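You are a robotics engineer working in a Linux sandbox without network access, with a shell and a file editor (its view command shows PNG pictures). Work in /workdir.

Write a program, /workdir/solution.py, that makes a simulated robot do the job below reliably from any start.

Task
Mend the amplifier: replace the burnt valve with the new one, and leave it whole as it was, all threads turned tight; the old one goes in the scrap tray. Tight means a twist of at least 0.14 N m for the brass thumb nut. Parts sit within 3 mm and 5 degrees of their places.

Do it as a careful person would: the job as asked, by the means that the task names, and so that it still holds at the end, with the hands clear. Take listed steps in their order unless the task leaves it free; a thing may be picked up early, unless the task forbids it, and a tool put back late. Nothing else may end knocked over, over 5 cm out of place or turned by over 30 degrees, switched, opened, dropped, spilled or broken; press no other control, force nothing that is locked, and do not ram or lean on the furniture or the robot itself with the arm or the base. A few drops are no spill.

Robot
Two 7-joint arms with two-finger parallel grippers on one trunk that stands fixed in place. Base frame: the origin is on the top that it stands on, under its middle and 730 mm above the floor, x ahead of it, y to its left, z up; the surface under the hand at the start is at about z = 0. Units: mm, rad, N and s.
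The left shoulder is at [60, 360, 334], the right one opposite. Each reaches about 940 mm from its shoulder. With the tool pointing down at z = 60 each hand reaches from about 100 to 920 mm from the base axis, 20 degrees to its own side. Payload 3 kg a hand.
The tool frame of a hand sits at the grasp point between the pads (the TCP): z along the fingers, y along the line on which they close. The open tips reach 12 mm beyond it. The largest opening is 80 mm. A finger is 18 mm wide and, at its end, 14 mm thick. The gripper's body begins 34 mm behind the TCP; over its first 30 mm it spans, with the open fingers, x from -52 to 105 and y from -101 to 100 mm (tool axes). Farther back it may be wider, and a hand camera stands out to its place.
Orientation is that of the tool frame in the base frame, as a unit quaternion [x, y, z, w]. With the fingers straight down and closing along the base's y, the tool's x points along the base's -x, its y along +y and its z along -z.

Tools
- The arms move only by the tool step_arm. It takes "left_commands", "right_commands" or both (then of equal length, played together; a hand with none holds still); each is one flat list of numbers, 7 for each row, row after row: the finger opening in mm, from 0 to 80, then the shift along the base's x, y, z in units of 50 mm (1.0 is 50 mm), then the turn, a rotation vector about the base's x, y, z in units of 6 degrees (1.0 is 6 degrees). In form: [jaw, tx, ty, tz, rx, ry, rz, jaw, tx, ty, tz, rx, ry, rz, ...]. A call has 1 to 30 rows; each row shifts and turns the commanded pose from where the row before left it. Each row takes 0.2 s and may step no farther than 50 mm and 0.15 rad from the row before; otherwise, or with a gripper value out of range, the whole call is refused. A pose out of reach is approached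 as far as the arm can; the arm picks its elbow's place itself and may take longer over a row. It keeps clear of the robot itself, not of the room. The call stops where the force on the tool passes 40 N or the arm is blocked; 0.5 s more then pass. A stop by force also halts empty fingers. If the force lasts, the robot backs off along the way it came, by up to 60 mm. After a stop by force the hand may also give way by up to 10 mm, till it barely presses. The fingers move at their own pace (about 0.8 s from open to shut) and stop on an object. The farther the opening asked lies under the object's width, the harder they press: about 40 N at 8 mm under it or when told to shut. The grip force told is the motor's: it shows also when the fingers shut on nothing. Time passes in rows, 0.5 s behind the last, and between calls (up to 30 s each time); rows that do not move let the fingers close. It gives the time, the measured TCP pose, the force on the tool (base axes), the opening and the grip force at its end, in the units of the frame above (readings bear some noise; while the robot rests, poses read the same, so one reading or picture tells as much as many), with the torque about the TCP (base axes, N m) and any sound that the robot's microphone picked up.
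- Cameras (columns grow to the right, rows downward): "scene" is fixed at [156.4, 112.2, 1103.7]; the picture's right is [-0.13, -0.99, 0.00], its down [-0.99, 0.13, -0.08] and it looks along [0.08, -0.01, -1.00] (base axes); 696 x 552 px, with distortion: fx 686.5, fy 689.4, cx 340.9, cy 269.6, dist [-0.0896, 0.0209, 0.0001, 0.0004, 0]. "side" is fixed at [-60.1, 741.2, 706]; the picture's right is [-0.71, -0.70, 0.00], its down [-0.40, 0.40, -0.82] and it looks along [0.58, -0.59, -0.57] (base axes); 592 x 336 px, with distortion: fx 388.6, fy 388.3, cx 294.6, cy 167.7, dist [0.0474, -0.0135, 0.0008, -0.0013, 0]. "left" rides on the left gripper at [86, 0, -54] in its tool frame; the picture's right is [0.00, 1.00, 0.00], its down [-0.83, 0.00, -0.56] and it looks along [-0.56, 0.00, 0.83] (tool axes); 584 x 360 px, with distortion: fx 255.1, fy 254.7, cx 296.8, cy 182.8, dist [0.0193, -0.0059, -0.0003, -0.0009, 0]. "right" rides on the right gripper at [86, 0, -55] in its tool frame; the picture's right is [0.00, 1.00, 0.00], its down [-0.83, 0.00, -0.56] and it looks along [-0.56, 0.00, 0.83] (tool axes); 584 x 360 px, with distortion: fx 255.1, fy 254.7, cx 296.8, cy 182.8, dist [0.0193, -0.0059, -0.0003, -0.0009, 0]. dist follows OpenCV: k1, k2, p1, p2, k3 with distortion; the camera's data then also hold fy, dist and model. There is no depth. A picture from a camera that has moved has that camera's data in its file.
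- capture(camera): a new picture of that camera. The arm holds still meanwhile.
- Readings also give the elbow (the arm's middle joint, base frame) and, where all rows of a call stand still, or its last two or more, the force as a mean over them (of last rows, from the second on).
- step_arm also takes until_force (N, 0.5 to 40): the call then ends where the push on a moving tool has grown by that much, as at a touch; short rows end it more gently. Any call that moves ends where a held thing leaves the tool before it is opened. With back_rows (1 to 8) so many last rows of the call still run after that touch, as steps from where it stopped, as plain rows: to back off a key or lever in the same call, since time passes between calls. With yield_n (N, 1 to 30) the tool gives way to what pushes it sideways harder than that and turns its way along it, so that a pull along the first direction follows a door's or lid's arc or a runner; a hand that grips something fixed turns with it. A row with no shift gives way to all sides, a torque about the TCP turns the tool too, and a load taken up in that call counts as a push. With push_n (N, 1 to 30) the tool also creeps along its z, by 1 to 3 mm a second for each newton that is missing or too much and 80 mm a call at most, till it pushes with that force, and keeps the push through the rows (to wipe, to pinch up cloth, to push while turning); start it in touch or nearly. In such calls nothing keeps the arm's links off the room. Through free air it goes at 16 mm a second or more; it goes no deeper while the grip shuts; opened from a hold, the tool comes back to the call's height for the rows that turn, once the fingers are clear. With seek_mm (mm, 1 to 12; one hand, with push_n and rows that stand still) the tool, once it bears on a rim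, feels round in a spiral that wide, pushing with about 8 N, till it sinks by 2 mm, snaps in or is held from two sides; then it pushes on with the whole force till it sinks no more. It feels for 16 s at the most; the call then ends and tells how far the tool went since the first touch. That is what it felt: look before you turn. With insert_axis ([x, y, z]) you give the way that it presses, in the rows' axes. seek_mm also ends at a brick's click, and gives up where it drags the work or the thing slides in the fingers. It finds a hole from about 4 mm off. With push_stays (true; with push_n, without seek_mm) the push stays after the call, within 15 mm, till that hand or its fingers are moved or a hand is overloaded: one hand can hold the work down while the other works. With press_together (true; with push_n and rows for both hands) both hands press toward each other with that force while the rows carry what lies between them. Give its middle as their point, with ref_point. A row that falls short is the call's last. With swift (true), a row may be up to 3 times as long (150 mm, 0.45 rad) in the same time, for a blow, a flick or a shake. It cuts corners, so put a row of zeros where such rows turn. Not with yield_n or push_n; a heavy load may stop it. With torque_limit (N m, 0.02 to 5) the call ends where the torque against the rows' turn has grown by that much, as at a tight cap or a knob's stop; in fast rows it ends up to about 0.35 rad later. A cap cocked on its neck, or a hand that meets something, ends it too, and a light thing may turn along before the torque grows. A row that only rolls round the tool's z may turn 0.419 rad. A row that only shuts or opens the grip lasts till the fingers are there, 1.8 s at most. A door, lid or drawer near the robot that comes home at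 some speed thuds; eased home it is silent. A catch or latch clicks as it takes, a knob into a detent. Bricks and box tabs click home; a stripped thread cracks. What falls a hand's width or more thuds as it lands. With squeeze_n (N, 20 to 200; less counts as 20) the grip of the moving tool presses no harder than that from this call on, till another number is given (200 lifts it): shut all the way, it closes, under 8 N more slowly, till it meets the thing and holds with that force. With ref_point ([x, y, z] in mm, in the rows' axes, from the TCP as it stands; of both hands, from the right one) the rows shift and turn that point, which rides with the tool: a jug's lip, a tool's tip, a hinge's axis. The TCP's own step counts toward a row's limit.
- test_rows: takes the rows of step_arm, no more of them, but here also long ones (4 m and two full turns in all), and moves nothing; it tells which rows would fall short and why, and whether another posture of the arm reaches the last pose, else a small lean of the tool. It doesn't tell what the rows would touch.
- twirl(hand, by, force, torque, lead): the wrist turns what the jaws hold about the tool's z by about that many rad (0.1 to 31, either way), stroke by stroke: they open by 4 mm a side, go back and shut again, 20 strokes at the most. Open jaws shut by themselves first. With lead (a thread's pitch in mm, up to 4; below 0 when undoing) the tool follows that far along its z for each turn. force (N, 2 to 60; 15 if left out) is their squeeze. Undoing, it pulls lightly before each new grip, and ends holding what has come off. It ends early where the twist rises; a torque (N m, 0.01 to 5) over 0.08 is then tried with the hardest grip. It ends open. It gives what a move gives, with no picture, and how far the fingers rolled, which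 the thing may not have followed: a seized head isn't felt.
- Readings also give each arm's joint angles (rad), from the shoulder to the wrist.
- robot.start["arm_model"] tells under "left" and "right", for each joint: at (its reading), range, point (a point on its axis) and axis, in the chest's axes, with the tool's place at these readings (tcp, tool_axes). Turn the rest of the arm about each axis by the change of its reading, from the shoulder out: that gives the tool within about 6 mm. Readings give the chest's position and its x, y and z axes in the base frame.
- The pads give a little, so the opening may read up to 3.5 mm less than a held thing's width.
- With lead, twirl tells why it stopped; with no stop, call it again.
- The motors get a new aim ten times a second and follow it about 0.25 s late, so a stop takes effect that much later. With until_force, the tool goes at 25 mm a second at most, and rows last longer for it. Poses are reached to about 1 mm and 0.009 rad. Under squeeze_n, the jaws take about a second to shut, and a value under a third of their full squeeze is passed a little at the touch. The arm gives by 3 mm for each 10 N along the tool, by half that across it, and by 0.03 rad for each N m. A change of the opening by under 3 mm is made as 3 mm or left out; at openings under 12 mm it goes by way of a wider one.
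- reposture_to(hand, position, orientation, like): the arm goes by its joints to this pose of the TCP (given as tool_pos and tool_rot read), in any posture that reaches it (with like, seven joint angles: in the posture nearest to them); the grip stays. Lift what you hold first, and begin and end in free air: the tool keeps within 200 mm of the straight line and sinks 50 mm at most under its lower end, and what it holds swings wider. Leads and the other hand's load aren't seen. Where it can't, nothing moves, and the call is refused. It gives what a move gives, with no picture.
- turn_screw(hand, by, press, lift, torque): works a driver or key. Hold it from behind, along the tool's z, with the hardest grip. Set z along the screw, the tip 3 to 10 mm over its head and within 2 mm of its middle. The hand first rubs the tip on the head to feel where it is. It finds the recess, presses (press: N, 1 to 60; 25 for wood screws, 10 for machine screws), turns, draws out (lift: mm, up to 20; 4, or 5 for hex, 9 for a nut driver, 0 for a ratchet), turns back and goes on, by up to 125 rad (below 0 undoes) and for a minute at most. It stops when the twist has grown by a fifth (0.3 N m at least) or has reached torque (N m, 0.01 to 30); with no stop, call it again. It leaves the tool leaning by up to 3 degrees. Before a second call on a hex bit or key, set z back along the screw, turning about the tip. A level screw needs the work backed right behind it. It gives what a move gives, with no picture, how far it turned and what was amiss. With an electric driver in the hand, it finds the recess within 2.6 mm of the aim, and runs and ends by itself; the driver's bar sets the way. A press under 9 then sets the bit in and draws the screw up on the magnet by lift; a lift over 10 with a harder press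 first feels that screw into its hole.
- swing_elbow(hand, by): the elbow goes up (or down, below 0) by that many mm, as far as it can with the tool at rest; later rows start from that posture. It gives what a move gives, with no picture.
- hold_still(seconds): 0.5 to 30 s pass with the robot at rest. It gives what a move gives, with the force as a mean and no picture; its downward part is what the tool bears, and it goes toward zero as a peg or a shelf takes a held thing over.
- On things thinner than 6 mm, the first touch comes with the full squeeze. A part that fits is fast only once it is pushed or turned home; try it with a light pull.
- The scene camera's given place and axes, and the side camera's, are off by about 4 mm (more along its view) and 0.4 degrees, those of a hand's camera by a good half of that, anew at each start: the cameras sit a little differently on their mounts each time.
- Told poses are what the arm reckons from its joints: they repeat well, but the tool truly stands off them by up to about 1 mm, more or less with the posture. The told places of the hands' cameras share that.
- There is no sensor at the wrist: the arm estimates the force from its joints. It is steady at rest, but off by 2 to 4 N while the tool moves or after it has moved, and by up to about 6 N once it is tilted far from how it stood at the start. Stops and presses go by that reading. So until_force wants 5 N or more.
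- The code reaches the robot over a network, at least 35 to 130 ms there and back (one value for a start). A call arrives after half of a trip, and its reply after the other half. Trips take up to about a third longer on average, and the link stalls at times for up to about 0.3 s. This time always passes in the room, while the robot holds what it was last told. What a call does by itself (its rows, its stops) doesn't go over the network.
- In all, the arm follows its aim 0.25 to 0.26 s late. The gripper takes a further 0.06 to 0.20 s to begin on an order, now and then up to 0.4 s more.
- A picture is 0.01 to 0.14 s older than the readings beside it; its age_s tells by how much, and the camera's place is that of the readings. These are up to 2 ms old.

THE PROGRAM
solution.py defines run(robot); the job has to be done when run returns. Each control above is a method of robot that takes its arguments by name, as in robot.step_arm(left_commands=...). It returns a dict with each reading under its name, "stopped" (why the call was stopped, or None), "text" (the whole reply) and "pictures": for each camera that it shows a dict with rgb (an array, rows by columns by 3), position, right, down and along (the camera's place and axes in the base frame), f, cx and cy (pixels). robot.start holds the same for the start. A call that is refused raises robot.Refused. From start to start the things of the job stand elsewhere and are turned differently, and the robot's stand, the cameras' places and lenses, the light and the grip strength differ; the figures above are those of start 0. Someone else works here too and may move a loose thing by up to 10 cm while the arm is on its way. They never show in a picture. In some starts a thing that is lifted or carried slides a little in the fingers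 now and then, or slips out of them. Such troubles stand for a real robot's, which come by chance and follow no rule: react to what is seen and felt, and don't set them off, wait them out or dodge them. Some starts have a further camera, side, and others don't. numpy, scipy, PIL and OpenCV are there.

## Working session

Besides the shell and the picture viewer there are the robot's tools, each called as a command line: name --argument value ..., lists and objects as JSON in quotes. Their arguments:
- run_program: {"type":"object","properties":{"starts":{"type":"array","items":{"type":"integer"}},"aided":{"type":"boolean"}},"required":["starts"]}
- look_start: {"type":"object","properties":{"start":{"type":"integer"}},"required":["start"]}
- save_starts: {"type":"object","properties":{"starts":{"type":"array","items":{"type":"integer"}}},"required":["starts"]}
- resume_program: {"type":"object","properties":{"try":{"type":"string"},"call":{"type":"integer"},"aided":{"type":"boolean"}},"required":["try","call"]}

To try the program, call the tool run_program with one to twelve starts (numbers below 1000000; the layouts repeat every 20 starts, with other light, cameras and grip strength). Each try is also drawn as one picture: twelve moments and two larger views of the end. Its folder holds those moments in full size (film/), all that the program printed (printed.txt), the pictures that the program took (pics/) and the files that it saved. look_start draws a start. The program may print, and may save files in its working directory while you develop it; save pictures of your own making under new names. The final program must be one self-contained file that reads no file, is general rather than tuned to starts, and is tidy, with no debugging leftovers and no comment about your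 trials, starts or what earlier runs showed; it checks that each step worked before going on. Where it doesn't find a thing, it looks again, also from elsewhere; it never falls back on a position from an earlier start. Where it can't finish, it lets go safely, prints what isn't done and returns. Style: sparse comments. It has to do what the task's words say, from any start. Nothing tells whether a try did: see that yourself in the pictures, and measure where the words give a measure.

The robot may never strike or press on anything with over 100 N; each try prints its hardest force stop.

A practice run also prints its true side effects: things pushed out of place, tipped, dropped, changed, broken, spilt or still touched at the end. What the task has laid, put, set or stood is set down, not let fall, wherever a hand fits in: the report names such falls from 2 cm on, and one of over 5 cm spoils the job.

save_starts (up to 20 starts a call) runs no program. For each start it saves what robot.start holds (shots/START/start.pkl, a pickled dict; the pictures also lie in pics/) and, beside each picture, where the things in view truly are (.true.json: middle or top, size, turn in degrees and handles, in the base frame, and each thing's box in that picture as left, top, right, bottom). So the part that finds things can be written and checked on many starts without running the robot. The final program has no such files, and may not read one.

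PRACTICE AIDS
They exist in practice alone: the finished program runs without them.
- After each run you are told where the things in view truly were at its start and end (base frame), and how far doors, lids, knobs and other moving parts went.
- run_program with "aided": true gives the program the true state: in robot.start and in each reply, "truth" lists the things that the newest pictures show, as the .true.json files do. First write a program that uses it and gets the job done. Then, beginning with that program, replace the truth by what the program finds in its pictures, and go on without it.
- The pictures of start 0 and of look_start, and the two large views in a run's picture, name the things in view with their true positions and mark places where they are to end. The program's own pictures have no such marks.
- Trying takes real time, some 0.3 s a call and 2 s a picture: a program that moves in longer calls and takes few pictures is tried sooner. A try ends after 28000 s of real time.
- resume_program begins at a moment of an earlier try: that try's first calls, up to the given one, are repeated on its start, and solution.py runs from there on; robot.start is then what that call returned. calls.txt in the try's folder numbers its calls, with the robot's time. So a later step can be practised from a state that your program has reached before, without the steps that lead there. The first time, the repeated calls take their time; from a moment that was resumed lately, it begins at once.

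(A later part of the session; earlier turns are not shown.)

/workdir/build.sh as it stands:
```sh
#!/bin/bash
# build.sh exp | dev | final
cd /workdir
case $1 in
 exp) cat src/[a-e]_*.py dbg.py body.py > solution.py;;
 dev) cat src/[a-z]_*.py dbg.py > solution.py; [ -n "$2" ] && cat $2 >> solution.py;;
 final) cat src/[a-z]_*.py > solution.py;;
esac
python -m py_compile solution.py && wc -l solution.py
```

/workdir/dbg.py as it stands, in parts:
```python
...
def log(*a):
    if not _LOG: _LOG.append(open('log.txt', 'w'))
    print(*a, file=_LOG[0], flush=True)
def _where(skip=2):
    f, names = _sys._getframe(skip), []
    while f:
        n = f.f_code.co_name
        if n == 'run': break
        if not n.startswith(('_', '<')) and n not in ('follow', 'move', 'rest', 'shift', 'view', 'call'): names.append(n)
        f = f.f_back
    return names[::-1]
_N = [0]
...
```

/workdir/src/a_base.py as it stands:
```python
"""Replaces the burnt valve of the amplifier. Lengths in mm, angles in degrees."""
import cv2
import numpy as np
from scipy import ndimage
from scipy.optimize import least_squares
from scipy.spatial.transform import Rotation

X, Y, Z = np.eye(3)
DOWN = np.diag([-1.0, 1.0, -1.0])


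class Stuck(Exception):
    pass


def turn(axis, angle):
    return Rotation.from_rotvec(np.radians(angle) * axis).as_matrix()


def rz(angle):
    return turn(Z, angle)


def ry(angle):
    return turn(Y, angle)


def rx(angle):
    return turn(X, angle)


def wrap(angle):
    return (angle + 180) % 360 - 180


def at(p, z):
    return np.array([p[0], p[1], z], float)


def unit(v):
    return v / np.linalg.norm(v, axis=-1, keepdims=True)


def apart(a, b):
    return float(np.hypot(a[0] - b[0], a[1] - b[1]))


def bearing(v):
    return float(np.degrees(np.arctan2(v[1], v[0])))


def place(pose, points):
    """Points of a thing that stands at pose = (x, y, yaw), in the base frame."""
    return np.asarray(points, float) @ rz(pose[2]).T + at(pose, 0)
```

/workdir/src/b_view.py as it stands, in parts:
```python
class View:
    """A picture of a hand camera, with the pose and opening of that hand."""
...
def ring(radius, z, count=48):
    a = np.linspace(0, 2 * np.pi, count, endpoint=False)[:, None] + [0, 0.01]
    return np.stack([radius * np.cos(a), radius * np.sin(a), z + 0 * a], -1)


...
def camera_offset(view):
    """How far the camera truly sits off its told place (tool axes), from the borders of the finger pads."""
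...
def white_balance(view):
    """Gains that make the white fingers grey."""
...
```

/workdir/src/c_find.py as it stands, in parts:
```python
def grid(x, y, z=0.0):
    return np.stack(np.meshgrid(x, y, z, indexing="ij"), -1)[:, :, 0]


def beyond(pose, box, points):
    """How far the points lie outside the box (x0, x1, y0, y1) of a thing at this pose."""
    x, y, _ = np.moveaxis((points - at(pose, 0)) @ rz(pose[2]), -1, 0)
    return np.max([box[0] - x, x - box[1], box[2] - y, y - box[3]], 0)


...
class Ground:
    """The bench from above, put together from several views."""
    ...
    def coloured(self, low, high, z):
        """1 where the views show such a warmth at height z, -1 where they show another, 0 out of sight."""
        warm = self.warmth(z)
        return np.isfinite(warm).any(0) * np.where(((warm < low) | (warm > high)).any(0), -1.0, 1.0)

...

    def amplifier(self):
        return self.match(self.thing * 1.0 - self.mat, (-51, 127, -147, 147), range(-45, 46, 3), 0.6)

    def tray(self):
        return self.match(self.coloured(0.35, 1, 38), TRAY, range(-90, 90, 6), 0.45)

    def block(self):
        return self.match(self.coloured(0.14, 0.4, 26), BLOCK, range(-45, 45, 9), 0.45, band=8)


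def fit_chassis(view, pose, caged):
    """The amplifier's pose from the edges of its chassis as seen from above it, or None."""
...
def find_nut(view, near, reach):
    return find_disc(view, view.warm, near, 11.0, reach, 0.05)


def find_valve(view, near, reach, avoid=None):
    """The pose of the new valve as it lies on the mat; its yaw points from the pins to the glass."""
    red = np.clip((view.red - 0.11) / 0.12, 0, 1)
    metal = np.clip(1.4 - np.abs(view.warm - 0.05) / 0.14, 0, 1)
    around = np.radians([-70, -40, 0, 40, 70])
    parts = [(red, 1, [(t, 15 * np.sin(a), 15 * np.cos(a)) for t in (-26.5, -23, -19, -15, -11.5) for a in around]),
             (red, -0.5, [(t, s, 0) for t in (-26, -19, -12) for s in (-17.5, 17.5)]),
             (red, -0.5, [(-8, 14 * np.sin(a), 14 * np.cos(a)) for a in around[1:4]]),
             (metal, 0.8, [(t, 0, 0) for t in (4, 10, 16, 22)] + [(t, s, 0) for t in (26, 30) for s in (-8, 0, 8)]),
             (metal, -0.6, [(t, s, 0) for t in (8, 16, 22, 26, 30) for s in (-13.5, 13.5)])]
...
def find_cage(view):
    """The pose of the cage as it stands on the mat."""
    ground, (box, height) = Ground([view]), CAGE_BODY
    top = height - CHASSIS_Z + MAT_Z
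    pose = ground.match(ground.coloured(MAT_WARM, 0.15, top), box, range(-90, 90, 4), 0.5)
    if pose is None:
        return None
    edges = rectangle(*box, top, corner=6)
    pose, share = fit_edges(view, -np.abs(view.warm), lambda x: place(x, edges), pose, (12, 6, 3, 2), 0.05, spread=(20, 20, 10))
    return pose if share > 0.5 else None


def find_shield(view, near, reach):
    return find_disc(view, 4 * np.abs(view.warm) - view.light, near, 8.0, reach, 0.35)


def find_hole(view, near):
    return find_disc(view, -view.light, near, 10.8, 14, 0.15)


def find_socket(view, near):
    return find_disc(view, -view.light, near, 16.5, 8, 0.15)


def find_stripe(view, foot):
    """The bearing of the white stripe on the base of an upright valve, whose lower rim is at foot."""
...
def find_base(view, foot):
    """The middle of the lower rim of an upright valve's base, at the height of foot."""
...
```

```bash
cd /workdir && python - <<'EOF'
s=open('src/a_base.py').read()
s=s.replace('''class Stuck(Exception):
    pass
''','''class Trouble(Exception):
    """A step went wrong and may be tried again."""
''')
s=s.replace('''def wrap(angle):''','''def pointing(yaw, lean=0, roll=0):
    """Tool axes: fingers down, the hand leaning toward the bearing yaw."""
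    return rz(yaw) @ ry(lean) @ turn(X, roll) @ DOWN


def wrap(angle):''').replace('''def rx(angle):
    return turn(X, angle)


''','')
s=s.replace('''    return np.asarray(points, float) @ rz(pose[2]).T + at(pose, 0)
''','''    return np.asarray(points, float) @ rz(pose[2]).T + at(pose, 0)


def need(thing, what):
    if thing is None:
        raise Trouble(f"{what} wasn't found")
    return thing


def check(good, fault):
    if not good:
        raise Trouble(fault)
''')
open('src/a_base.py','w').write(s)
EOF
cat > src/a_const.py <<'EOF'
FINGER_PARTS = ([(-2, 13), (16, 13), (16, -12), (-2, -12)], [(-2, -8), (17, -8), (34, -36), (-2, -36)])
CAMERA, CAMERA_LEAN = np.array([86, 0, -54.5]), 34
CELL = 2.0
CLEAR_Z = 266.0

# Boxes are (x0, x1, y0, y1) in a thing's own axes. The amplifier's start under the middle of its cage.
MAT_Z, MAT_WARM = 10.0, -0.1
CHASSIS, CHASSIS_Z = (-38.6, 117.4, -145, 145), 60.0
FITTINGS = [((44, 112, -45, 126), 122), ((68, 102, -113, -79), 113), ((-20, 20, -74, 20), 140), ((-53, -37, -135, -20), 50)]
CAGE_BODY, CAGE_FOOT = ((-28, 28, -90, 90), 154), (-28, 28, -138, 138)
STUD_Y, NUT_TOP, SOCKET_Y = 124.0, 77.0, 56.0
TRAY, TRAY_Z = (-50, 50, -65, 65), 38.0
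BLOCK, BLOCK_Z = (-22, 22, -22, 22), 26.0
VALVE, VALVE_Z = (-42, 42, -15, 15), 25.0
SHIELD = (-20, 20, -20, 20)

# Heights of the TCP, with the part standing on the mat or the chassis.
CAGE_GRIP, SHIELD_GRIP, NUT_GRIP, VALVE_GRIP = 111.0, 62.0, 17.5, 53.0
DROP = CHASSIS_Z - MAT_Z


EOF
cat > src/e_arm.py <<'EOF'
class Arm:
    """One arm. aim and aim_axes are the pose that it was last told, held the width of what it carries."""

    def __init__(self, robot, side, readings):
        self.robot, self.side, self.readings = robot, side, readings
        self.shoulder = np.array([60, 360 if side == "left" else -360, 0])
        self.offset, self.balance = np.zeros(3), np.ones(3)
        self.jaw, self.held, self.heard = 80.0, None, ""
        self.sync()

    def read(self, name):
        return np.array(self.readings[f"{self.side}_{name}"], float)

    @property
    def tcp(self):
        return self.read("tool_pos")

    @property
    def axes(self):
        return Rotation.from_quat(self.read("tool_rot")).as_matrix()

    @property
    def opening(self):
        return float(self.read("opening"))

    def sync(self, share=1.0):
        if share == 1:
            self.aim, self.aim_axes = self.tcp, self.axes
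        else:
            error = Rotation.from_matrix(self.axes @ self.aim_axes.T).as_rotvec()
            self.aim = self.aim + share * (self.tcp - self.aim)
            self.aim_axes = Rotation.from_rotvec(share * error).as_matrix() @ self.aim_axes

    def call(self, name, **arguments):
        try:
            reply = getattr(self.robot, name)(**arguments)
        except self.robot.Refused as refusal:
            raise Trouble(f"{name} was refused: {refusal}")
        self.readings.update(reply)
        return reply

    def view(self):
        picture = self.call("capture", camera=self.side)["pictures"][self.side]
        return View(picture, self.tcp, self.axes, self.opening, self.offset, self.balance)

    def rows(self, poses):
        rows, (p0, axes0) = [], (self.aim, self.aim_axes)
        for p, axes in poses:
            spin = Rotation.from_matrix(axes @ axes0.T).as_rotvec(degrees=True)
            rows += [self.jaw, *(p - p0) / 50, *spin / 6]
            p0, axes0 = p, axes
        return {f"{self.side}_commands": [float(v) for v in rows]}

    def between(self, poses, step, swing):
        """The way through these poses, cut into steps."""
        way, (p0, axes0) = [], (self.aim, self.aim_axes)
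        for p, axes in poses:
            spin = Rotation.from_matrix(axes @ axes0.T).as_rotvec()
            count = int(np.ceil(max(np.linalg.norm(p - p0) / step, np.degrees(np.linalg.norm(spin)) / swing, 1e-6)))
            way += [(p0 + (p - p0) * k / count, Rotation.from_rotvec(spin * k / count).as_matrix() @ axes0)
                    for k in range(1, count + 1)]
            p0, axes0 = p, axes
        return way

    def heading(self, p, axes):
        """The hand's yaw, counted the way that the wrist can turn."""
        outward = bearing(p - self.shoulder)
        return outward + wrap(bearing(axes[:, 1]) - 90 - outward)

    def route(self, start, end, height):
        """The corners of a way up to this height, across and down."""
        (p0, axes0), (p1, axes1) = start, end
        up, down = at(p0, max(p0[2], height)), at(p1, max(p1[2], height))
        yaws = self.heading(p0, axes0), self.heading(p1, axes1)
        halfway = [((up + down) / 2, pointing(np.mean(yaws)))] if np.ptp(yaws) > 120 else []
        return [(up, axes0)] * int(up[2] > p0[2] + 2) + halfway + [(down, axes1)] + [end] * int(down[2] > p1[2])

    def reaches(self, stops, height):
        starts = [(self.aim, self.aim_axes)] + stops
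        corners = [corner for start, end in zip(starts, stops) for corner in self.route(start, end, height)]
        try:
            return "every row is in reach" in self.robot.test_rows(**self.rows(self.between(corners, 1000, 90)))["text"]
        except self.robot.Refused:
            return False

    def follow(self, way, **options):
        """Runs the rows. Returns whether a stop that was asked for ended them."""
        for first in range(0, len(way), 30):
            part = [(self.aim, self.aim_axes)] + way[first:first + 30]
            reply = self.call("step_arm", **self.rows(part[1:]), **options)
            self.aim, self.aim_axes = part[-1]
            stop = reply["stopped"] or ""
            short = "out of reach" in reply["text"]
            self.heard = reply["text"].partition("heard:")[2].split("\n")[0]
            touched = "row's line" in stop
            if touched:
                row = min(int(stop.partition("row ")[2].split()[0].strip(":")), len(part) - 1)
                start, along = part[row - 1][0], part[row][0] - part[row - 1][0]
                self.aim = start + along * ((self.tcp - start) @ along) / max(along @ along, 1e-9)
                self.aim_axes = part[row][1] if np.allclose(part[row][1], part[row - 1][1], atol=0.01) else self.axes
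            elif stop or short or "push_n" in options:
                self.sync()
            if self.held and self.opening < self.held - 6:
                self.held = None
                raise Trouble("a part slipped out of the hand")
            check(not short, f"the {self.side} arm can't reach")
            check(not stop or touched or "push_n" in options, f"the {self.side} arm was stopped")
            if stop:
                return True
        return False

    def move(self, p=None, axes=None, step=40.0, swing=7.5, **options):
        pose = (self.aim if p is None else np.array(p, float), self.aim_axes if axes is None else axes)
        return self.follow(self.between([pose], step, swing), **options)

    def shift(self, by, **options):
        return self.move(self.aim + by, **options)

    def rest(self, rows=1, **options):
        return self.follow([(self.aim, self.aim_axes)] * rows, **options)

    def fly(self, p, axes, step=40.0):
        """A move through free air, after which the readings tell how far the aim has drifted."""
        self.move(p, axes, step)
        self.sync(0.35)

    def travel(self, p, axes, height=CLEAR_Z):
        for corner in self.route((self.aim, self.aim_axes), (np.array(p, float), axes), height):
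            self.fly(*corner, step=30 if self.held else 45)

    def look_down(self, eye, yaw=0):
        axes = pointing(yaw, CAMERA_LEAN)
        self.travel(eye - axes @ CAMERA, axes)
        return self.view()

    def approach(self, p, axes):
        check(not self.move(p, axes, step=8, until_force=9), "something was in the way of the fingers")

    def touch(self, z, above=7, below=6):
        """Goes down till the tool or its load bears, at about this height. Returns the height."""
        if self.aim[2] > z + above:
            self.move(at(self.aim, z + above), step=25)
        for _ in range(3):
            if not self.move(at(self.aim, z - below), step=5, until_force=5.5) or self.tcp[2] < z + 2:
                break
            height = self.tcp[2]
            self.shift(-1.5 * Z)
            if self.tcp[2] > height - 0.8:
                self.shift(1.5 * Z)
                break
        return self.tcp[2]

    def seek(self, force, width):
        self.rest(3, push_n=force, seek_mm=width, insert_axis=[0, 0, -1])
        return self.tcp[2]

    def open(self, jaw):
        self.held, self.jaw = None, float(jaw)
        self.rest()

    def grip(self, force):
        self.jaw = 0.0
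        self.rest(squeeze_n=force)
        return self.opening

    def take(self, force, width):
        """Grips, and tells whether a thing of this width is between the fingers."""
        if abs(self.grip(force) - width) < 3:
            self.held = self.opening
        return self.held is not None

    def unwind(self):
        joints = self.read("joint angles")
        if abs(joints[0]) > 1 or abs(joints[2]) > 1:
            self.call("reposture_to", hand=self.side, position=self.aim.tolist(), like=[0, -0.3, 0, 2.3, 0, 1.1, 0],
                      orientation=Rotation.from_matrix(self.aim_axes).as_quat().tolist())
            self.sync()


EOF
cat > src/d_plan.py <<'EOF'
def block_of(x, y, z, step=9.0):
    spans = [np.linspace(low, high, int(np.ceil((high - low) / step)) + 1) for low, high in (x, y, z)]
    return np.stack(np.meshgrid(*spans), -1).reshape(-1, 3)


def hand_shape(jaw):
    """Points on the fingers, and on the rest of the hand and the wrist, in tool axes."""
    fingers = np.array([(x, side * (jaw / 2 + y), z) for x in (-9, 9) for side in (1, -1)
                        for y, z in ((0, 12), (14, 12), (0, 0), (16, 0), (18, -10), (25, -22), (33, -34))])
    rest = [block_of((-32, 32), (-101, 101), (-34, -34)), block_of((-52, 32), (-101, 101), (-100, -50), 18),
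            block_of((32, 105), (-16, 16), (-46, -46)), block_of((105, 105), (-16, 16), (-78, -46))]
    return fingers, np.concatenate(rest + [ring(62, z, 16)[:, 0] for z in range(-280, -100, 30)])


def clearance(solids, points):
    return min(np.maximum(beyond(pose, box, points), points[:, 2] - top).min() for pose, box, top in solids)


def hand_room(solids, p, axes, jaw):
    fingers, rest = (p + points @ axes.T for points in hand_shape(jaw))
    return min(clearance(solids, np.r_[fingers, rest]), fingers[:, 2].min() - MAT_Z + 3, rest[:, 2].min() - MAT_Z)


def valve_grasp(valve, flip, lean, roll, along, depth):
    axes = pointing(valve[2] + flip, lean, roll)
    return place(valve, (along, 0, VALVE_Z)) - depth * axes[:, 2], axes


UPRIGHTING = (0, 45, 0, 9.5, 5)
CARRYING = sorted(((flip, lean, roll, along, depth) for flip in (0, 180) for lean in (0, 20, -20, 38, -38)
                   for roll in (0, 12, -12, 22, -22) for along in (8, 16) for depth in (5, 10, 13)),
                  key=lambda g: abs(g[1]) / 20 + abs(g[2]) / 8 + g[3] / 8 + (g[4] - 5) ** 2 / 20)


EOF
cat > src/f_job.py <<'EOF'
class Job:
    def __init__(self, robot):
        readings = dict(robot.start)
        self.left, self.right = Arm(robot, "left", readings), Arm(robot, "right", readings)
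        self.arm, self.parked = self.left, []
        self.amp = self.tray = self.block = self.ground = self.leaflet = self.valve = None
        self.cage = self.shield = None
        self.nuts, self.studs, self.seats = {}, {}, {}
        self.valve_stands = False

    def park(self, arm):
        if arm not in self.parked:
            side = np.sign(arm.shoulder[1])
            arm.jaw = arm.jaw if arm.held else 80.0
            arm.travel((480, side * 360, 400), DOWN)
            arm.unwind()
            if self.amp is not None:
                arm.fly((380, self.amp[1] + 520 if side > 0 else -520, 440), DOWN)
            self.parked.append(arm)

    def use(self, arm):
        self.park(self.right if arm is self.left else self.left)
        self.arm = arm
        if arm in self.parked:
            self.parked.remove(arm)
        return arm

    # Finding things

    def survey(self):
        views = []
        for arm, y in ((self.left, 330), (self.right, -120)):
            self.arm, arm.jaw = arm, 50.0
            fits = []
            for yaw in (0, 15, -15):
                view = arm.look_down(np.array([400, y, 470]), yaw)
                fits.append(camera_offset(view))
                if fits[-1][1] > 0.8:
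                    break
            arm.offset = arm.offset + max(fits, key=lambda fit: fit[1])[0]
            arm.balance = arm.balance * white_balance(arm.view())
            arm.jaw = 80.0
            views.append(arm.look_down(np.array([400, y, 470]) + np.random.uniform(-15, 15, 3)))
        self.ground = ground = Ground(views)
        self.amp = need(ground.amplifier(), "the amplifier")
        self.tray = need(ground.tray(), "the scrap tray")
        self.block = need(ground.block(), "the wooden block")
        self.leaflet = ground.leaflet(self.amp)

    def look_at_amplifier(self, arm, caged):
        for shift, height in ((0, 430), (-30, 380), (20, 480)):
            arm.jaw = 80.0
            view = arm.look_down(place(self.amp, (40 + shift, shift, height)), self.amp[2])
            pose = fit_chassis(view, self.amp, caged)
            if pose is None:
                pose = Ground([view]).amplifier()
                pose = None if pose is None else fit_chassis(view, pose, caged)
            if pose is not None:
                break
        self.amp = need(pose, "the amplifier")
        return view

    def solids(self):
        """What stands on the mat while the amplifier is open, as (pose, box, top)."""
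        solids = [(self.amp, box, top) for box, top in FITTINGS + [(CHASSIS, CHASSIS_Z), ((-12, 44, 112, 144), NUT_TOP)]]
        solids += [(self.block, BLOCK, BLOCK_Z), (self.tray, TRAY, TRAY_Z)] + self.leaflet
        if self.cage is not None:
            solids += [(self.cage, CAGE_BODY[0], CAGE_GRIP + 14), (self.cage, CAGE_FOOT, MAT_Z + 3)]
        if self.shield is not None:
            solids.append((at(self.shield, 0), SHIELD, MAT_Z + 76))
        return solids

    def free_spot(self, ground, box, near, yaw):
        """The pose nearest to near at which such a box stands on the bare mat."""
        bare = ground.mat.copy()
        for pose, taken, _ in self.solids():
            bare &= beyond(pose, taken, ground.points) > 0
        spots = ground.points[ground.fitting(bare, box, yaw, 11)]
        check(len(spots), "the mat has no free place")
        return at(spots[np.argmin(np.linalg.norm(spots - at(near, 0), axis=1))], yaw)

    # The thumb nuts. end is 1 for the left one, which the right arm works, and -1 for the right one.

    def over_nut(self, end, swing=35):
        return pointing(self.amp[2] + 180 - end * (90 - swing), 36)

    def look_at_end(self, end):
        """Looks at this end of the chassis. Returns the arm, its view and the pose of the amplifier in it."""
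        arm = self.use(self.right if end > 0 else self.left)
        for _ in range(2):
            arm.jaw = 32.0
            arm.travel(place(self.amp, (0, end * STUD_Y, 230)), self.over_nut(end))
            view = arm.view()
            pose = fit_chassis(view, self.amp, True)
            if pose is not None:
                return arm, view, pose
            self.look_at_amplifier(arm, True)
        raise Trouble("the amplifier wasn't found")

    def close_in_on_nut(self, arm, end, nut):
        """Brings the open fingers around the nut whose top is at about this place. Returns its true place."""
        for height, reach in ((45, 8), (22, 5)):
            arm.fly(nut + height * Z, self.over_nut(end))
            nut = need(find_nut(arm.view(), nut, reach), "the nut")
        arm.fly(nut + 20 * Z, self.over_nut(end))
        arm.approach(nut + 3.5 * Z, self.over_nut(end))
        return nut

    def feel_nut(self, arm, end, nut):
        """The height of the TCP with the shut fingertips on the nut."""
        axes = self.over_nut(end)
        tips = at(nut - axes @ (-9, 0, 12), nut[2] + 15)
        arm.move(at(arm.aim, tips[2] + 10), axes)
        arm.jaw = 0.0
        arm.move(tips + 10 * Z)
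        arm.rest(2, squeeze_n=25)
        arm.touch(tips[2], above=8)
        arm.shift(-0.7 * Z)
        height = arm.tcp[2]
        arm.move(tips + 10 * Z)
        arm.open(32)
        arm.fly(at(nut, tips[2] + 10), axes)
        return height

    def stroke(self, arm, end, p, sense, force):
        """Turns the nut by the little that the cage leaves room for; sense 1 undoes it."""
        first, last = (20, 50) if sense * end > 0 else (50, 20)
        arm.move(p, self.over_nut(end, first))
        check(abs(arm.grip(force) - 21) < 3, "the fingers missed the nut")
        arm.move(p, self.over_nut(end, last), swing=4)
        arm.open(32)

    def spin(self, arm, end, p, sense, cycles):
        """Spins a loose nut by wiping it with each finger in turn."""
        axes = self.over_nut(end, 25)
        across, middle = axes[:, 1], p - 2 * unit(axes[:, 2] * [1, 1, 0])
        along = sense * np.cross(Z, across)
        arm.move(p, axes)
        arm.open(24)
        cycle = [middle + 7 * a * along + 3.7 * b * across for a, b in ((-1, -1), (1, -1), (1, 1), (-1, 1))]
        arm.follow([(corner, axes) for corner in [middle - 7 * along] + cycle * cycles + [middle - 7 * along, p]])

    def comes_up(self, arm):
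        check(abs(arm.grip(25) - 21) < 3, "the fingers missed the nut")
        height = arm.tcp[2]
        arm.shift(3 * Z)
        free = arm.tcp[2] - height > 2
        if not free:
            arm.shift(-3 * Z)
        return free

    def lay_nut_down(self, arm, end):
        spot = place(self.amp, (31.5, end * 131, NUT_TOP - 3))
        arm.move(at(arm.aim, 102), step=10)
        arm.move(at(spot, 102), self.over_nut(end), step=15)
        arm.touch(CHASSIS_Z + NUT_GRIP)
        self.nuts[end] = spot
        arm.open(28)
        arm.shift(40 * Z)

    def take_off_nut(self, end):
        arm, view, amp = self.look_at_end(end)
        nut = find_nut(view, place(amp, (0, end * STUD_Y, NUT_TOP)), 5)
        if nut is None and end in self.nuts:
            return
        nut = self.close_in_on_nut(arm, end, need(nut, "the nut"))
        p = nut + 3.5 * Z
        if end not in self.seats:
            self.studs[end] = (nut - at(amp, 0)) @ rz(amp[2])
            self.seats[end] = self.feel_nut(arm, end, nut)
            arm.approach(p, self.over_nut(end))
        for batch in range(16):
            for _ in range(2 * (batch % 8 == 0)):
                self.stroke(arm, end, p, 1, 40)
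            self.spin(arm, end, p, 1, 6)
            p[2] = min(p[2] + 0.9, NUT_TOP + 7.5)
            if batch > 2 and self.comes_up(arm):
                self.nuts[end], arm.held = nut, arm.opening
                return self.lay_nut_down(arm, end)
            arm.open(32)
        raise Trouble("the nut doesn't come off")

    def put_on_nut(self, end):
        arm, view, amp = self.look_at_end(end)
        stud = place(amp, self.studs[end])
        if find_nut(view, stud + 3 * Z, 3) is None:
            arm.jaw = 28.0
            nut = need(find_nut(view, self.nuts[end], 40), "the nut")
            self.nuts[end] = self.close_in_on_nut(arm, end, nut)
            check(arm.take(25, 21), "the fingers missed the nut")
            self.start_nut(arm, end, stud)
        else:
            self.close_in_on_nut(arm, end, stud + 3 * Z)
        self.run_nut_down(arm, end, stud)

    def start_nut(self, arm, end, stud):
        arm.move(at(arm.aim, 102), step=10)
        arm.fly(at(stud, 102), self.over_nut(end))
        for _ in range(3):
            nut = need(find_nut(arm.view(), arm.tcp - 3.5 * Z, 6), "the nut")
            arm.move(at(arm.tcp + stud - nut, 100), self.over_nut(end))
            if arm.touch(86, above=11) < 89 or arm.seek(4, 3) < 89:
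                break
            arm.fly(at(stud, 102), self.over_nut(end))
        else:
            raise Trouble("the nut doesn't go on its stud")
        p = at(stud, 84.5)
        for _ in range(5):
            arm.held = None
            arm.move(at(arm.aim, arm.tcp[2] - 1.5), self.over_nut(end, 35 - 15 * end), swing=4)
            if not self.comes_up(arm):
                return arm.open(32)
            arm.shift(-3 * Z)
            arm.open(32)
            arm.move(at(stud, 86), self.over_nut(end, 35 + 15 * end))
            arm.grip(25)
        raise Trouble("the nut's thread doesn't catch")

    def run_nut_down(self, arm, end, stud):
        rise = 5.0
        for _ in range(6):
            for _ in range(int(rise) + 2):
                self.spin(arm, end, at(stud, NUT_TOP + 3.5 + np.clip(rise - 1, 0, 4)), -1, 6)
                rise -= 0.9
            arm.open(32)
            for _ in range(2):
                self.stroke(arm, end, at(stud, NUT_TOP + 3.5), -1, 40)
            rise = self.feel_nut(arm, end, stud) - self.seats[end]
            arm.approach(at(stud, NUT_TOP + 3.5), self.over_nut(end))
            if rise < 0.35:
                break
        else:
            raise Trouble("the nut doesn't run down")
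        for _ in range(7):
            self.stroke(arm, end, at(stud, NUT_TOP + 3.5), -1, 40)
        arm.move(axes=self.over_nut(end))
        arm.shift(40 * Z)

    # The cage

    def set_cage_down(self, arm):
        axes = pointing(self.cage[2] - 90)
        arm.move(at(arm.aim, CLEAR_Z), step=15)
        arm.fly((self.cage[0], self.amp[1] - 40, CLEAR_Z), axes, step=25)
        arm.fly(at(self.cage, MAT_Z + CAGE_GRIP + 40), axes, step=25)
        arm.touch(MAT_Z + CAGE_GRIP)
        arm.open(40)
        arm.shift(50 * Z)

    def take_off_cage(self):
        arm = self.use(self.left)
        self.look_at_amplifier(arm, True)
        self.cage = None
        self.cage = self.free_spot(self.ground, CAGE_FOOT, (245, -165), self.amp[2])
        handle, axes = at(self.amp, CHASSIS_Z + CAGE_GRIP), pointing(self.amp[2] - 90)
        arm.jaw = 40.0
        arm.travel(handle + 30 * Z, axes)
        arm.approach(handle, axes)
        if not arm.take(60, 12):
            return arm.open(40)
        check(not arm.shift(20 * Z, step=5, until_force=16), "the cage doesn't come off")
        self.set_cage_down(arm)

    def put_on_cage(self):
        arm = self.use(self.left)
        self.look_at_amplifier(arm, False)
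        arm.jaw = 60.0
        for height in (150, 60):
            axes = pointing(self.cage[2] - 90)
            arm.travel(place(self.cage, (0, 40 * (height > 100), MAT_Z + CAGE_GRIP + height)), axes, 0 if height < 100 else CLEAR_Z)
            pose = need(find_cage(arm.view()), "the cage")
            self.cage = at(pose, self.amp[2] + wrap(2 * (pose[2] - self.amp[2])) / 2)
        handle, axes = at(self.cage, MAT_Z + CAGE_GRIP), pointing(self.cage[2] - 90)
        arm.jaw = 40.0
        arm.fly(handle + 25 * Z, axes)
        arm.approach(handle, axes)
        check(arm.take(60, 12), "the fingers missed the cage")
        seat, axes = at(self.amp, CHASSIS_Z + CAGE_GRIP), pointing(self.amp[2] - 90)
        arm.move(handle + 40 * Z, step=15)
        arm.fly((handle[0], self.amp[1] - 40, CLEAR_Z), axes, step=25)
        arm.fly(at(seat, CLEAR_Z), axes, step=25)
        check(not arm.move(seat + 20 * Z, axes, step=10, until_force=10), "the cage doesn't go over the valves")
        for twist in (0, 0.8, -0.8, 1.6, -1.6):
            arm.move(seat + 18 * Z, rz(twist) @ axes, step=8)
            if arm.touch(seat[2], above=18) < seat[2] + 4 or arm.seek(5, 4) < seat[2] + 4:
                arm.open(40)
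                return arm.shift(50 * Z)
        raise Trouble("the cage doesn't go on its studs")

    # The shield and the burnt valve

    def reach_into_socket(self, arm, jaw, z):
        self.look_at_amplifier(arm, False)
        p, axes = place(self.amp, (0, SOCKET_Y, z)), pointing(self.amp[2] + 90)
        arm.jaw = jaw
        arm.travel(at(p, 158), axes)
        arm.approach(p, axes)

    def set_shield_down(self, arm):
        arm.move(at(arm.aim, 215), step=20)
        arm.travel(at(self.shield, MAT_Z + SHIELD_GRIP + 15), pointing(self.amp[2] + 90), 215)
        arm.touch(MAT_Z + SHIELD_GRIP)
        arm.open(56)
        arm.shift(50 * Z)

    def take_off_shield(self):
        arm = self.use(self.right)
        self.shield = None
        self.shield = self.free_spot(self.ground, SHIELD, place(self.amp, (48, -185, 0)), 0)
        self.reach_into_socket(arm, 56, CHASSIS_Z + SHIELD_GRIP)
        if not arm.take(30, 39.5):
            return arm.open(56)
        arm.shift(15 * Z, step=5)
        self.set_shield_down(arm)

    def put_on_shield(self):
        arm = self.use(self.right)
        self.look_at_amplifier(arm, False)
        top, axes = at(self.shield, MAT_Z + 76), pointing(self.amp[2] + 90)
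        arm.jaw = 60.0
        for height, reach in ((110, 40), (40, 10)):
            arm.travel(top + height * Z, axes, 0 if height < 100 else CLEAR_Z)
            self.shield = top = need(find_shield(arm.view(), top, reach), "the shield")
        arm.fly(top + 20 * Z, axes)
        arm.approach(at(top, MAT_Z + SHIELD_GRIP), axes)
        check(arm.take(30, 39.5), "the fingers missed the shield")
        seat = place(self.amp, (0, SOCKET_Y, CHASSIS_Z + SHIELD_GRIP))
        arm.travel(at(seat, 200), axes, 215)
        check(not arm.move(seat + 12 * Z, axes, step=10, until_force=8), "the shield doesn't go over the valve")
        for force in (12, 20):
            if arm.seek(force, 4) < seat[2] + 1.5 or "snap" in arm.heard:
                arm.open(56)
                return arm.shift(50 * Z)
            arm.move(seat + 12 * Z, axes)
        raise Trouble("the shield doesn't snap home")

    def scrap_burnt_valve(self):
        arm = self.use(self.right)
        self.reach_into_socket(arm, 44, 114)
        check(arm.take(30, 27), "the fingers missed the burnt valve")
        arm.shift(20 * Z, step=3)
        self.lay_in_tray(arm)

    def lay_in_tray(self, arm):
        axes, aside = pointing(-70, 58), np.array([5, -13, 0])
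        arm.travel(at(self.tray, 220) + aside, pointing(-70, 30), 220)
        for height in (220, 130):
            arm.fly(at(self.tray, height) + aside, axes, step=25)
            self.tray = need(Ground([arm.view()]).tray(), "the scrap tray")
        arm.fly(at(self.tray, 100) + aside, axes, step=25)
        arm.touch(55, above=12, below=12)
        arm.open(50)
        arm.shift(60 * Z)

    # The new valve

    def look_for_valve(self, arm):
        arm.jaw = 80.0
        for eye in ((400, 200, 470), (330, 100, 430), (450, 300, 470), (350, -100, 470)):
            view = arm.look_down(np.array(eye) + self.amp[1] * Y)
            self.valve = find_valve(view, view.eye, 400, self.tray)
            if self.valve is not None:
                break
        need(self.valve, "the new valve")
        eye = at(self.valve, 300)
        eye[0] = max(eye[0], arm.shoulder[0] + 260)
        self.valve = need(find_valve(arm.look_down(eye), self.valve, 120, self.tray), "the new valve")

    def can_grasp(self, arm, valve, grasp):
        p, axes = valve_grasp(valve, *grasp)
        wrist = p - 210 * axes[:, 2]
        turned = arm.heading(p, axes) - bearing(p - arm.shoulder)
        return (300 < apart(wrist, arm.shoulder) < 760 and abs(turned) < 150 and hand_room(self.solids(), p, axes, 44) > 4)

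    def can_upright(self, valve):
        return abs(wrap(valve[2] + 10)) < 65 and self.can_grasp(self.left, valve, UPRIGHTING)

    def plan_carry(self):
        """An arm, a grasp and a better place for the valve, from which it can be stood up."""
        ground, solids = self.ground, self.solids()
        spots = []
        for p in place(self.block, grid(np.arange(-130, 60, 15), np.arange(-30, 130, 15)).reshape(-1, 3)):
            for yaw in (0, -30, 30, -60):
                outline = place(at(p, yaw), block_of((-52, 52), (-32, 32), (MAT_Z, MAT_Z)))
                if clearance(solids, outline) > 0 and ground.covers(outline) and self.can_upright(at(p, yaw)):
                    spots.append(at(p, yaw))
        spots.sort(key=lambda spot: apart(spot, self.valve) / 4 + apart(spot, place(self.block, (13, 90, 0))) / 2 + abs(spot[2]))
        for grasp in CARRYING:
            for arm in (self.left, self.right):
                if self.can_grasp(arm, self.valve, grasp) and arm.reaches([valve_grasp(self.valve, *grasp)], CLEAR_Z):
                    for spot in [spot for spot in spots if self.can_grasp(arm, spot, grasp)][:30:6]:
                        if arm.reaches([valve_grasp(pose, *grasp) for pose in (self.valve, spot)], CLEAR_Z):
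                            return arm, grasp, spot
        raise Trouble("no hand gets at the new valve")

    def grasp_valve(self, arm, grasp):
        arm.jaw = 44.0
        for height in (100, 35):
            p, axes = valve_grasp(self.valve, *grasp)
            arm.travel(p + height * Z, axes, 0 if height < 100 else CLEAR_Z)
            seen = need(find_valve(arm.view(), self.valve, 10), "the new valve")
            check(apart(seen, self.valve) < 10 and abs(wrap(seen[2] - self.valve[2])) < 14, "the new valve has moved")
            if grasp == UPRIGHTING or arm is self.right:
                self.valve = seen
        arm.approach(*valve_grasp(self.valve, *grasp))
        check(arm.take(30, 26.5), "the fingers missed the new valve")

    def stand_valve_up(self):
        arm = self.use(self.left)
        view = arm.look_down(at(self.block, 300))
        hole = need(find_hole(view, at(self.block, BLOCK_Z)), "the block's hole")
        self.block = at(hole, self.block[2])
        for _ in range(3):
            self.look_for_valve(self.use(self.left))
            if self.can_upright(self.valve):
                break
            arm, grasp, spot = self.plan_carry()
            self.grasp_valve(self.use(arm), grasp)
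            p, axes = valve_grasp(spot, *grasp)
            height = self.carrying_height(spot, grasp)
            arm.travel(p + 12 * Z, axes, height)
            arm.touch(p[2])
            arm.open(44)
            arm.shift(60 * Z)
        else:
            raise Trouble("the new valve doesn't lie well")
        arm = self.left
        self.grasp_valve(arm, UPRIGHTING)
        arm.shift(70 * Z, step=15)
        axes = pointing(-75, -47)
        p = at(hole, 64.3) - 3.5 * rz(-75)[:, 0]
        arm.fly(at(arm.aim, 125), pointing(-35))
        arm.fly(at(p, 115), axes)
        arm.fly(at(p, 88), axes)
        check(arm.touch(p[2], above=22, below=8) < p[2] + 6 or arm.seek(5, 6) < p[2] + 6, "the new valve doesn't go into the block")
        arm.open(50)
        arm.shift(-50 * axes[:, 2])
        arm.shift(60 * Z)

    def carrying_height(self, spot, grasp):
        """The lowest height at which the valve and the hand pass everything on the way to the spot."""
        arm, solids = self.arm, self.solids()
        for height in range(70, 200, 20):
            way = arm.between(arm.route((arm.aim, arm.aim_axes), valve_grasp(spot, *grasp), height), 20, 10)
            if all(hand_room(solids, p, axes, 27) > 12 and clearance(solids, ring(55, -30, 16)[:, 0] + p) > 0
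                   for p, axes in way if p[2] > height - 1):
                return height
        return 200

    def plug_valve_in(self):
        arm = self.use(self.left)
        self.look_at_amplifier(arm, False)
        foot, stripe = at(self.block, BLOCK_Z), None
        arm.jaw = 60.0
        for yaw in (0, -70, -140, 70, 140, -35, -105, 35, 105):
            arm.travel(at(foot, 125) - 20 * rz(yaw)[:, 0], pointing(yaw), 0 if yaw else CLEAR_Z)
            view = arm.view()
            seen = find_base(view, foot)
            stripe = find_stripe(view, foot if seen is None else seen)
            if stripe is not None:
                break
        need(stripe, "the new valve's stripe")
        yaw = min((wrap(stripe - 180 + aside) for aside in (-40, 40)), key=abs)
        arm.jaw = 44.0
        arm.travel(at(foot, 115), pointing(yaw), 0)
        arm.approach(foot + VALVE_GRIP * Z, pointing(yaw))
        check(arm.take(45, 26.5), "the fingers missed the new valve")
        arm.shift(25 * Z, step=8)
        socket, yaw = place(self.amp, (0, SOCKET_Y, 64)), wrap(yaw + self.amp[2] + 180 - stripe)
        arm.travel(at(socket, 190), pointing(yaw), 205)
        view = arm.view()
        seen = find_socket(view, socket)
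        foot = need(find_base(view, arm.tcp - VALVE_GRIP * Z), "the new valve")
        stripe = need(find_stripe(view, foot), "the new valve's stripe")
        error = wrap(self.amp[2] + 180 - stripe)
        p, yaw = socket - rz(error) @ (foot - arm.tcp), bearing(arm.axes[:, 1]) - 90 + error
        arm.fly(at(p, 150), pointing(yaw))
        for twist in (0, 9, -9):
            arm.move(at(p, 131), pointing(yaw + twist), step=8)
            if arm.seek(10, 5) < 122:
                arm.move(at(arm.aim, 105), step=3, until_force=18)
                if "snap" in arm.heard or arm.tcp[2] < 115.5:
                    arm.open(40)
                    return arm.shift(60 * Z)
            arm.move(at(arm.aim, 133), step=5)
        raise Trouble("the new valve doesn't go into its socket")

    # The order of work

    def recover(self):
        arm = self.arm
        if not arm.held:
            arm.open(max(arm.opening + 8, 32) if arm.opening < 60 else arm.opening)
            arm.shift(60 * Z)
        else:
            raise SystemExit("held")

    def steps(self):
        return [("look over the bench", self.survey),
                ("take off the left nut", lambda: self.take_off_nut(1)),
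                ("take off the right nut", lambda: self.take_off_nut(-1)),
                ("take off the cage", self.take_off_cage),
                ("take off the shield", self.take_off_shield),
                ("put the burnt valve in the scrap tray", self.scrap_burnt_valve),
                ("stand the new valve in the block", self.stand_valve_up),
                ("plug the new valve in", self.plug_valve_in),
                ("put on the shield", self.put_on_shield),
                ("put on the cage", self.put_on_cage),
                ("screw on the right nut", lambda: self.put_on_nut(-1)),
                ("screw on the left nut", lambda: self.put_on_nut(1))]

    def attempt(self, step):
        for _ in range(3):
            try:
                step()
                return None
            except Trouble as trouble:
                fault = trouble
                self.recover()
        return fault


def run(robot):
    job = Job(robot)
    steps = job.steps()
    for index, (_, step) in enumerate(steps):
        fault = job.attempt(step)
        if fault:
            print(f"Stopped because {fault}. Not done:", "; ".join(name for name, _ in steps[index:]))
            break
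    job.park(job.left)
    job.park(job.right)
EOF
python - <<'EOF'
s=open('/workdir/src/c_find.py').read()
s=s.replace('''    def amplifier(self):''','''    def fitting(self, bare, box, yaw, margin):
        span = np.arange(0, np.abs(box).max() * 1.5 + margin, CELL)
        span = np.r_[-span[:0:-1], span]
        outline = (beyond((0, 0, yaw), box, grid(span, span)) < margin).astype(np.uint8)
        return cv2.erode(bare.astype(np.uint8), outline, borderValue=0) > 0

    def covers(self, points):
        cells = np.clip(((points - self.points[0, 0])[:, :2] / CELL).astype(int), 0, np.array(self.mat.shape) - 1)
        return self.on_mat[cells[:, 0], cells[:, 1]].all()

    def leaflet(self, amp):
        """The leaflet that leans behind the amplifier, as a stair of (pose, box, top)."""
        behind = ndimage.binary_opening(self.thing & self.on_mat & (self.points[..., 0] > amp[0] + 140), iterations=12)
        if not behind.any():
            return []
        (x0, y0, _), (_, y1, _) = self.points[behind].min(0), self.points[behind].max(0)
        return [((0, 0, 0), (x0 + x, x0 + 250, y0, y1), MAT_Z + 1.4 * (x + 20)) for x in range(0, 200, 20)]

    def amplifier(self):''').replace("self.coloured(0.35, 1, 38)","self.coloured(0.35, 1, TRAY_Z)").replace("self.coloured(0.14, 0.4, 26)","self.coloured(0.14, 0.4, BLOCK_Z)")
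open('/workdir/src/c_find.py','w').write(s)
EOF
cat >> dbg.py <<'EOF'
def _fmt(x):
    if isinstance(x, (np.ndarray, float, np.floating)): return str(np.round(x, 2))
    if isinstance(x, tuple): return '(' + ', '.join(_fmt(y) for y in x) + ')'
    return str(x)[:60]
def _wrap(name, holder=None):
    f = globals()[name] if holder is None else getattr(holder, name)
    def g(*a, **k):
        r = f(*a, **k)
        log('   =', name, _fmt(r), '<-', [_fmt(x) for x in a if isinstance(x, np.ndarray) and x.size < 5])
        return r
    if holder is None: globals()[name] = g
    else: setattr(holder, name, g)
for _n in ('camera_offset', 'white_balance', 'fit_chassis', 'find_nut', 'find_valve', 'find_cage', 'find_shield', 'find_hole', 'find_socket', 'find_stripe', 'find_base'): _wrap(_n)
for _n in ('amplifier', 'tray', 'block', 'leaflet'): _wrap(_n, Ground)
for _n in ('touch', 'seek', 'reaches'): _wrap(_n, Arm)
if 'Job' in globals():
    for _n in ('feel_nut', 'free_spot', 'plan_carry', 'carrying_height', 'comes_up'): _wrap(_n, Job)
    _tinit = Trouble.__init__
    def _ti(self, *a):
        _tinit(self, *a); log('!!! TROUBLE', a, _where()); print('!', _N[0], _where()[1:3], str(a[0])[:80])
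    Trouble.__init__ = _ti
    _view = Arm.view
    _last = {}
    def _v(self):
        v = _view(self)
        out = []
        for t in self.readings.get('truth') or []:
            if 'centre' not in t: continue
            k = t['name'] + ('' if 'nut' not in t['name'] else 'L' if t['centre'][1] > _last.get('amplifier chassis', [[0, 75]])[0][1] else 'R')
            s = (t['centre'], t['yaw'], t['tilt'])
            if _last.get(k) != s: out.append((k,) + s); _last[k] = s
        if out: log('   TRUTH', out)
        return v
    Arm.view = _v
EOF
./build.sh dev
```

```text
1217 solution.py
```

run_program --starts '[0,3,5,17]' --aided true

```text
start 0: the program crashed; ended at 297 s after 192 calls; force stops 0; side effects: burnt valve is still touched; picture: runs/029_start0/film.png
truly, at the start (base frame, mm): valve cage middle [352.0, 125.0, 117.0], turned -90.0 degrees; new valve middle [389.0, 397.0, 25.0], turned -123.0 degrees; output valve middle [352.0, 125.0, 93.0], turned -90.0 degrees; rectifier valve middle [352.0, 69.0, 90.0], turned -90.0 degrees; valve shield middle [352.0, 181.0, 98.0], turned -90.0 degrees; brass thumb nut middle [352.0, 249.0, 70.0], turned -90.0 degrees; brass thumb nut middle [352.0, 1.0, 70.0], turned -90.0 degrees; scrap tray top [439.0, -165.0, 14.0], turned -90.0 degrees; leaflet middle [604.0, 125.0, 143.0], turned -90.0 degrees; scrap tray middle [439.0, -165.0, 24.0], turned -90.0 degrees; amplifier chassis middle [385.0, 125.0, 66.0], turned -90.0 degrees
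truly, at the end (base frame, mm): valve cage middle [243.0, -142.0, 67.0], turned -90.0 degrees; new valve middle [389.0, 397.0, 25.0], turned -123.0 degrees; output valve middle [353.0, 125.0, 93.0], turned -90.0 degrees; rectifier valve middle [353.0, 69.0, 90.0], turned -90.0 degrees; valve shield middle [400.0, -59.0, 48.0], turned -90.0 degrees; brass thumb nut middle [383.0, 257.0, 67.0], turned 180.0 degrees; brass thumb nut middle [383.0, -7.0, 67.0], turned -2.0 degrees; burnt valve middle [436.0, -158.0, 205.0], turned 110.0 degrees; scrap tray top [440.0, -165.0, 14.0], turned -90.0 degrees; scrap tray middle [440.0, -165.0, 24.0], turned -90.0 degrees; amplifier chassis middle [386.0, 125.0, 66.0], turned -90.0 degrees; leaflet middle [604.0, 125.0, 143.0], turned -90.0 degrees; blue job board middle [440.0, 125.0, 13.0], turned -90.0 degrees
! 192 ['scrap_burnt_valve', 'lay_in_tray'] the scrap tray wasn't found
held

start 3: the program crashed; ended at 280 s after 185 calls; force stops 0; side effects: burnt valve is still touched; picture: runs/029_start3/film.png
truly, at the start (base frame, mm): valve cage middle [352.0, 25.0, 117.0], turned -90.0 degrees; new valve middle [390.0, 294.0, 25.0], turned 89.0 degrees; output valve middle [352.0, 25.0, 93.0], turned -90.0 degrees; rectifier valve middle [353.0, -31.0, 90.0], turned -90.0 degrees; valve shield middle [352.0, 81.0, 98.0], turned -90.0 degrees; brass thumb nut middle [352.0, 149.0, 70.0], turned -90.0 degrees; brass thumb nut middle [353.0, -99.0, 70.0], turned -90.0 degrees; scrap tray top [440.0, -265.0, 14.0], turned -90.0 degrees; leaflet middle [604.0, 25.0, 143.0], turned -90.0 degrees; scrap tray middle [440.0, -265.0, 24.0], turned -90.0 degrees; amplifier chassis middle [385.0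, 25.0, 66.0], turned -90.0 degrees; blue job board middle [440.0, 25.0, 13.0], turned -90.0 degrees
truly, at the end (base frame, mm): valve cage middle [243.0, -165.0, 67.0], turned -90.0 degrees; new valve middle [390.0, 294.0, 25.0], turned 89.0 degrees; output valve middle [353.0, 25.0, 93.0], turned -90.0 degrees; rectifier valve middle [353.0, -31.0, 90.0], turned -90.0 degrees; valve shield middle [402.0, -159.0, 48.0], turned -90.0 degrees; brass thumb nut middle [384.0, 155.0, 67.0], turned 35.0 degrees; brass thumb nut middle [383.0, -111.0, 67.0], turned 121.0 degrees; burnt valve middle [436.0, -253.0, 208.0], turned 110.0 degrees; scrap tray top [440.0, -265.0, 14.0], turned -90.0 degrees; scrap tray middle [440.0, -265.0, 24.0], turned -90.0 degrees; amplifier chassis middle [386.0, 25.0, 66.0], turned -90.0 degrees; leaflet middle [604.0, 25.0, 143.0], turned -90.0 degrees; blue job board middle [440.0, 25.0, 13.0], turned -90.0 degrees
! 185 ['scrap_burnt_valve', 'lay_in_tray'] the scrap tray wasn't found
held

start 5: the program crashed; ended at 330 s after 217 calls; force stops 0; side effects: burnt valve is still touched; picture: runs/029_start5/film.png
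truly, at the start (base frame, mm): valve cage middle [352.0, 75.0, 117.0], turned -90.0 degrees; new valve middle [255.0, 154.0, 25.0], turned 155.0 degrees; output valve middle [352.0, 75.0, 93.0], turned -90.0 degrees; rectifier valve middle [352.0, 19.0, 90.0], turned -90.0 degrees; valve shield middle [352.0, 131.0, 98.0], turned -90.0 degrees; brass thumb nut middle [352.0, 199.0, 70.0], turned -90.0 degrees; brass thumb nut middle [353.0, -49.0, 70.0], turned -90.0 degrees; scrap tray top [440.0, -215.0, 14.0], turned -90.0 degrees; leaflet middle [604.0, 75.0, 143.0], turned -90.0 degrees; amplifier chassis middle [385.0, 75.0, 66.0], turned -90.0 degrees
truly, at the end (base frame, mm): valve cage middle [243.0, -166.0, 67.0], turned -90.0 degrees; new valve middle [255.0, 154.0, 25.0], turned 155.0 degrees; output valve middle [352.0, 75.0, 93.0], turned -90.0 degrees; rectifier valve middle [353.0, 19.0, 90.0], turned -90.0 degrees; valve shield middle [400.0, -113.0, 48.0], turned -90.0 degrees; brass thumb nut middle [383.0, 209.0, 67.0], turned 126.0 degrees; brass thumb nut middle [382.0, -55.0, 67.0], turned -65.0 degrees; burnt valve middle [438.0, -206.0, 207.0], turned 110.0 degrees; scrap tray top [440.0, -215.0, 14.0], turned -90.0 degrees; scrap tray middle [440.0, -215.0, 24.0], turned -90.0 degrees; amplifier chassis middle [385.0, 75.0, 66.0], turned -90.0 degrees; leaflet middle [604.0, 75.0, 143.0], turned -90.0 degrees; blue job board middle [440.0, 75.0, 13.0], turned -90.0 degrees
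! 128 ['take_off_nut', 'lay_nut_down'] a part slipped out of the hand
! 217 ['scrap_burnt_valve', 'lay_in_tray'] the scrap tray wasn't found
held

start 17: the program crashed; ended at 327 s after 214 calls; force stops 0; side effects: burnt valve is still touched; picture: runs/029_start17/film.png
truly, at the start (base frame, mm): valve cage middle [352.0, 125.0, 117.0], turned -90.0 degrees; new valve middle [410.0, 442.0, 25.0], turned 84.0 degrees; output valve middle [352.0, 125.0, 93.0], turned -90.0 degrees; rectifier valve middle [352.0, 69.0, 90.0], turned -90.0 degrees; valve shield middle [352.0, 181.0, 98.0], turned -90.0 degrees; brass thumb nut middle [352.0, 249.0, 70.0], turned -90.0 degrees; brass thumb nut middle [352.0, 1.0, 70.0], turned -90.0 degrees; scrap tray top [439.0, -165.0, 14.0], turned -90.0 degrees; leaflet middle [604.0, 125.0, 143.0], turned -90.0 degrees; scrap tray middle [439.0, -165.0, 24.0], turned -90.0 degrees; amplifier chassis middle [385.0, 125.0, 66.0], turned -90.0 degrees; blue job board middle [440.0, 125.0, 13.0], turned -90.0 degrees
truly, at the end (base frame, mm): valve cage middle [244.0, -139.0, 67.0], turned -90.0 degrees; new valve middle [410.0, 442.0, 25.0], turned 84.0 degrees; output valve middle [353.0, 125.0, 93.0], turned -90.0 degrees; rectifier valve middle [353.0, 69.0, 90.0], turned -90.0 degrees; valve shield middle [401.0, -62.0, 48.0], turned -90.0 degrees; brass thumb nut middle [384.0, 257.0, 67.0], turned 140.0 degrees; brass thumb nut middle [382.0, -8.0, 67.0], turned 0.0 degrees; burnt valve middle [434.0, -158.0, 207.0], turned 110.0 degrees; scrap tray top [440.0, -165.0, 14.0], turned -90.0 degrees; scrap tray middle [440.0, -165.0, 24.0], turned -90.0 degrees; amplifier chassis middle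 [386.0, 125.0, 66.0], turned -90.0 degrees; leaflet middle [604.0, 125.0, 143.0], turned -90.0 degrees; blue job board middle [440.0, 125.0, 13.0], turned -90.0 degrees
! 214 ['scrap_burnt_valve', 'lay_in_tray'] the scrap tray wasn't found
held
```

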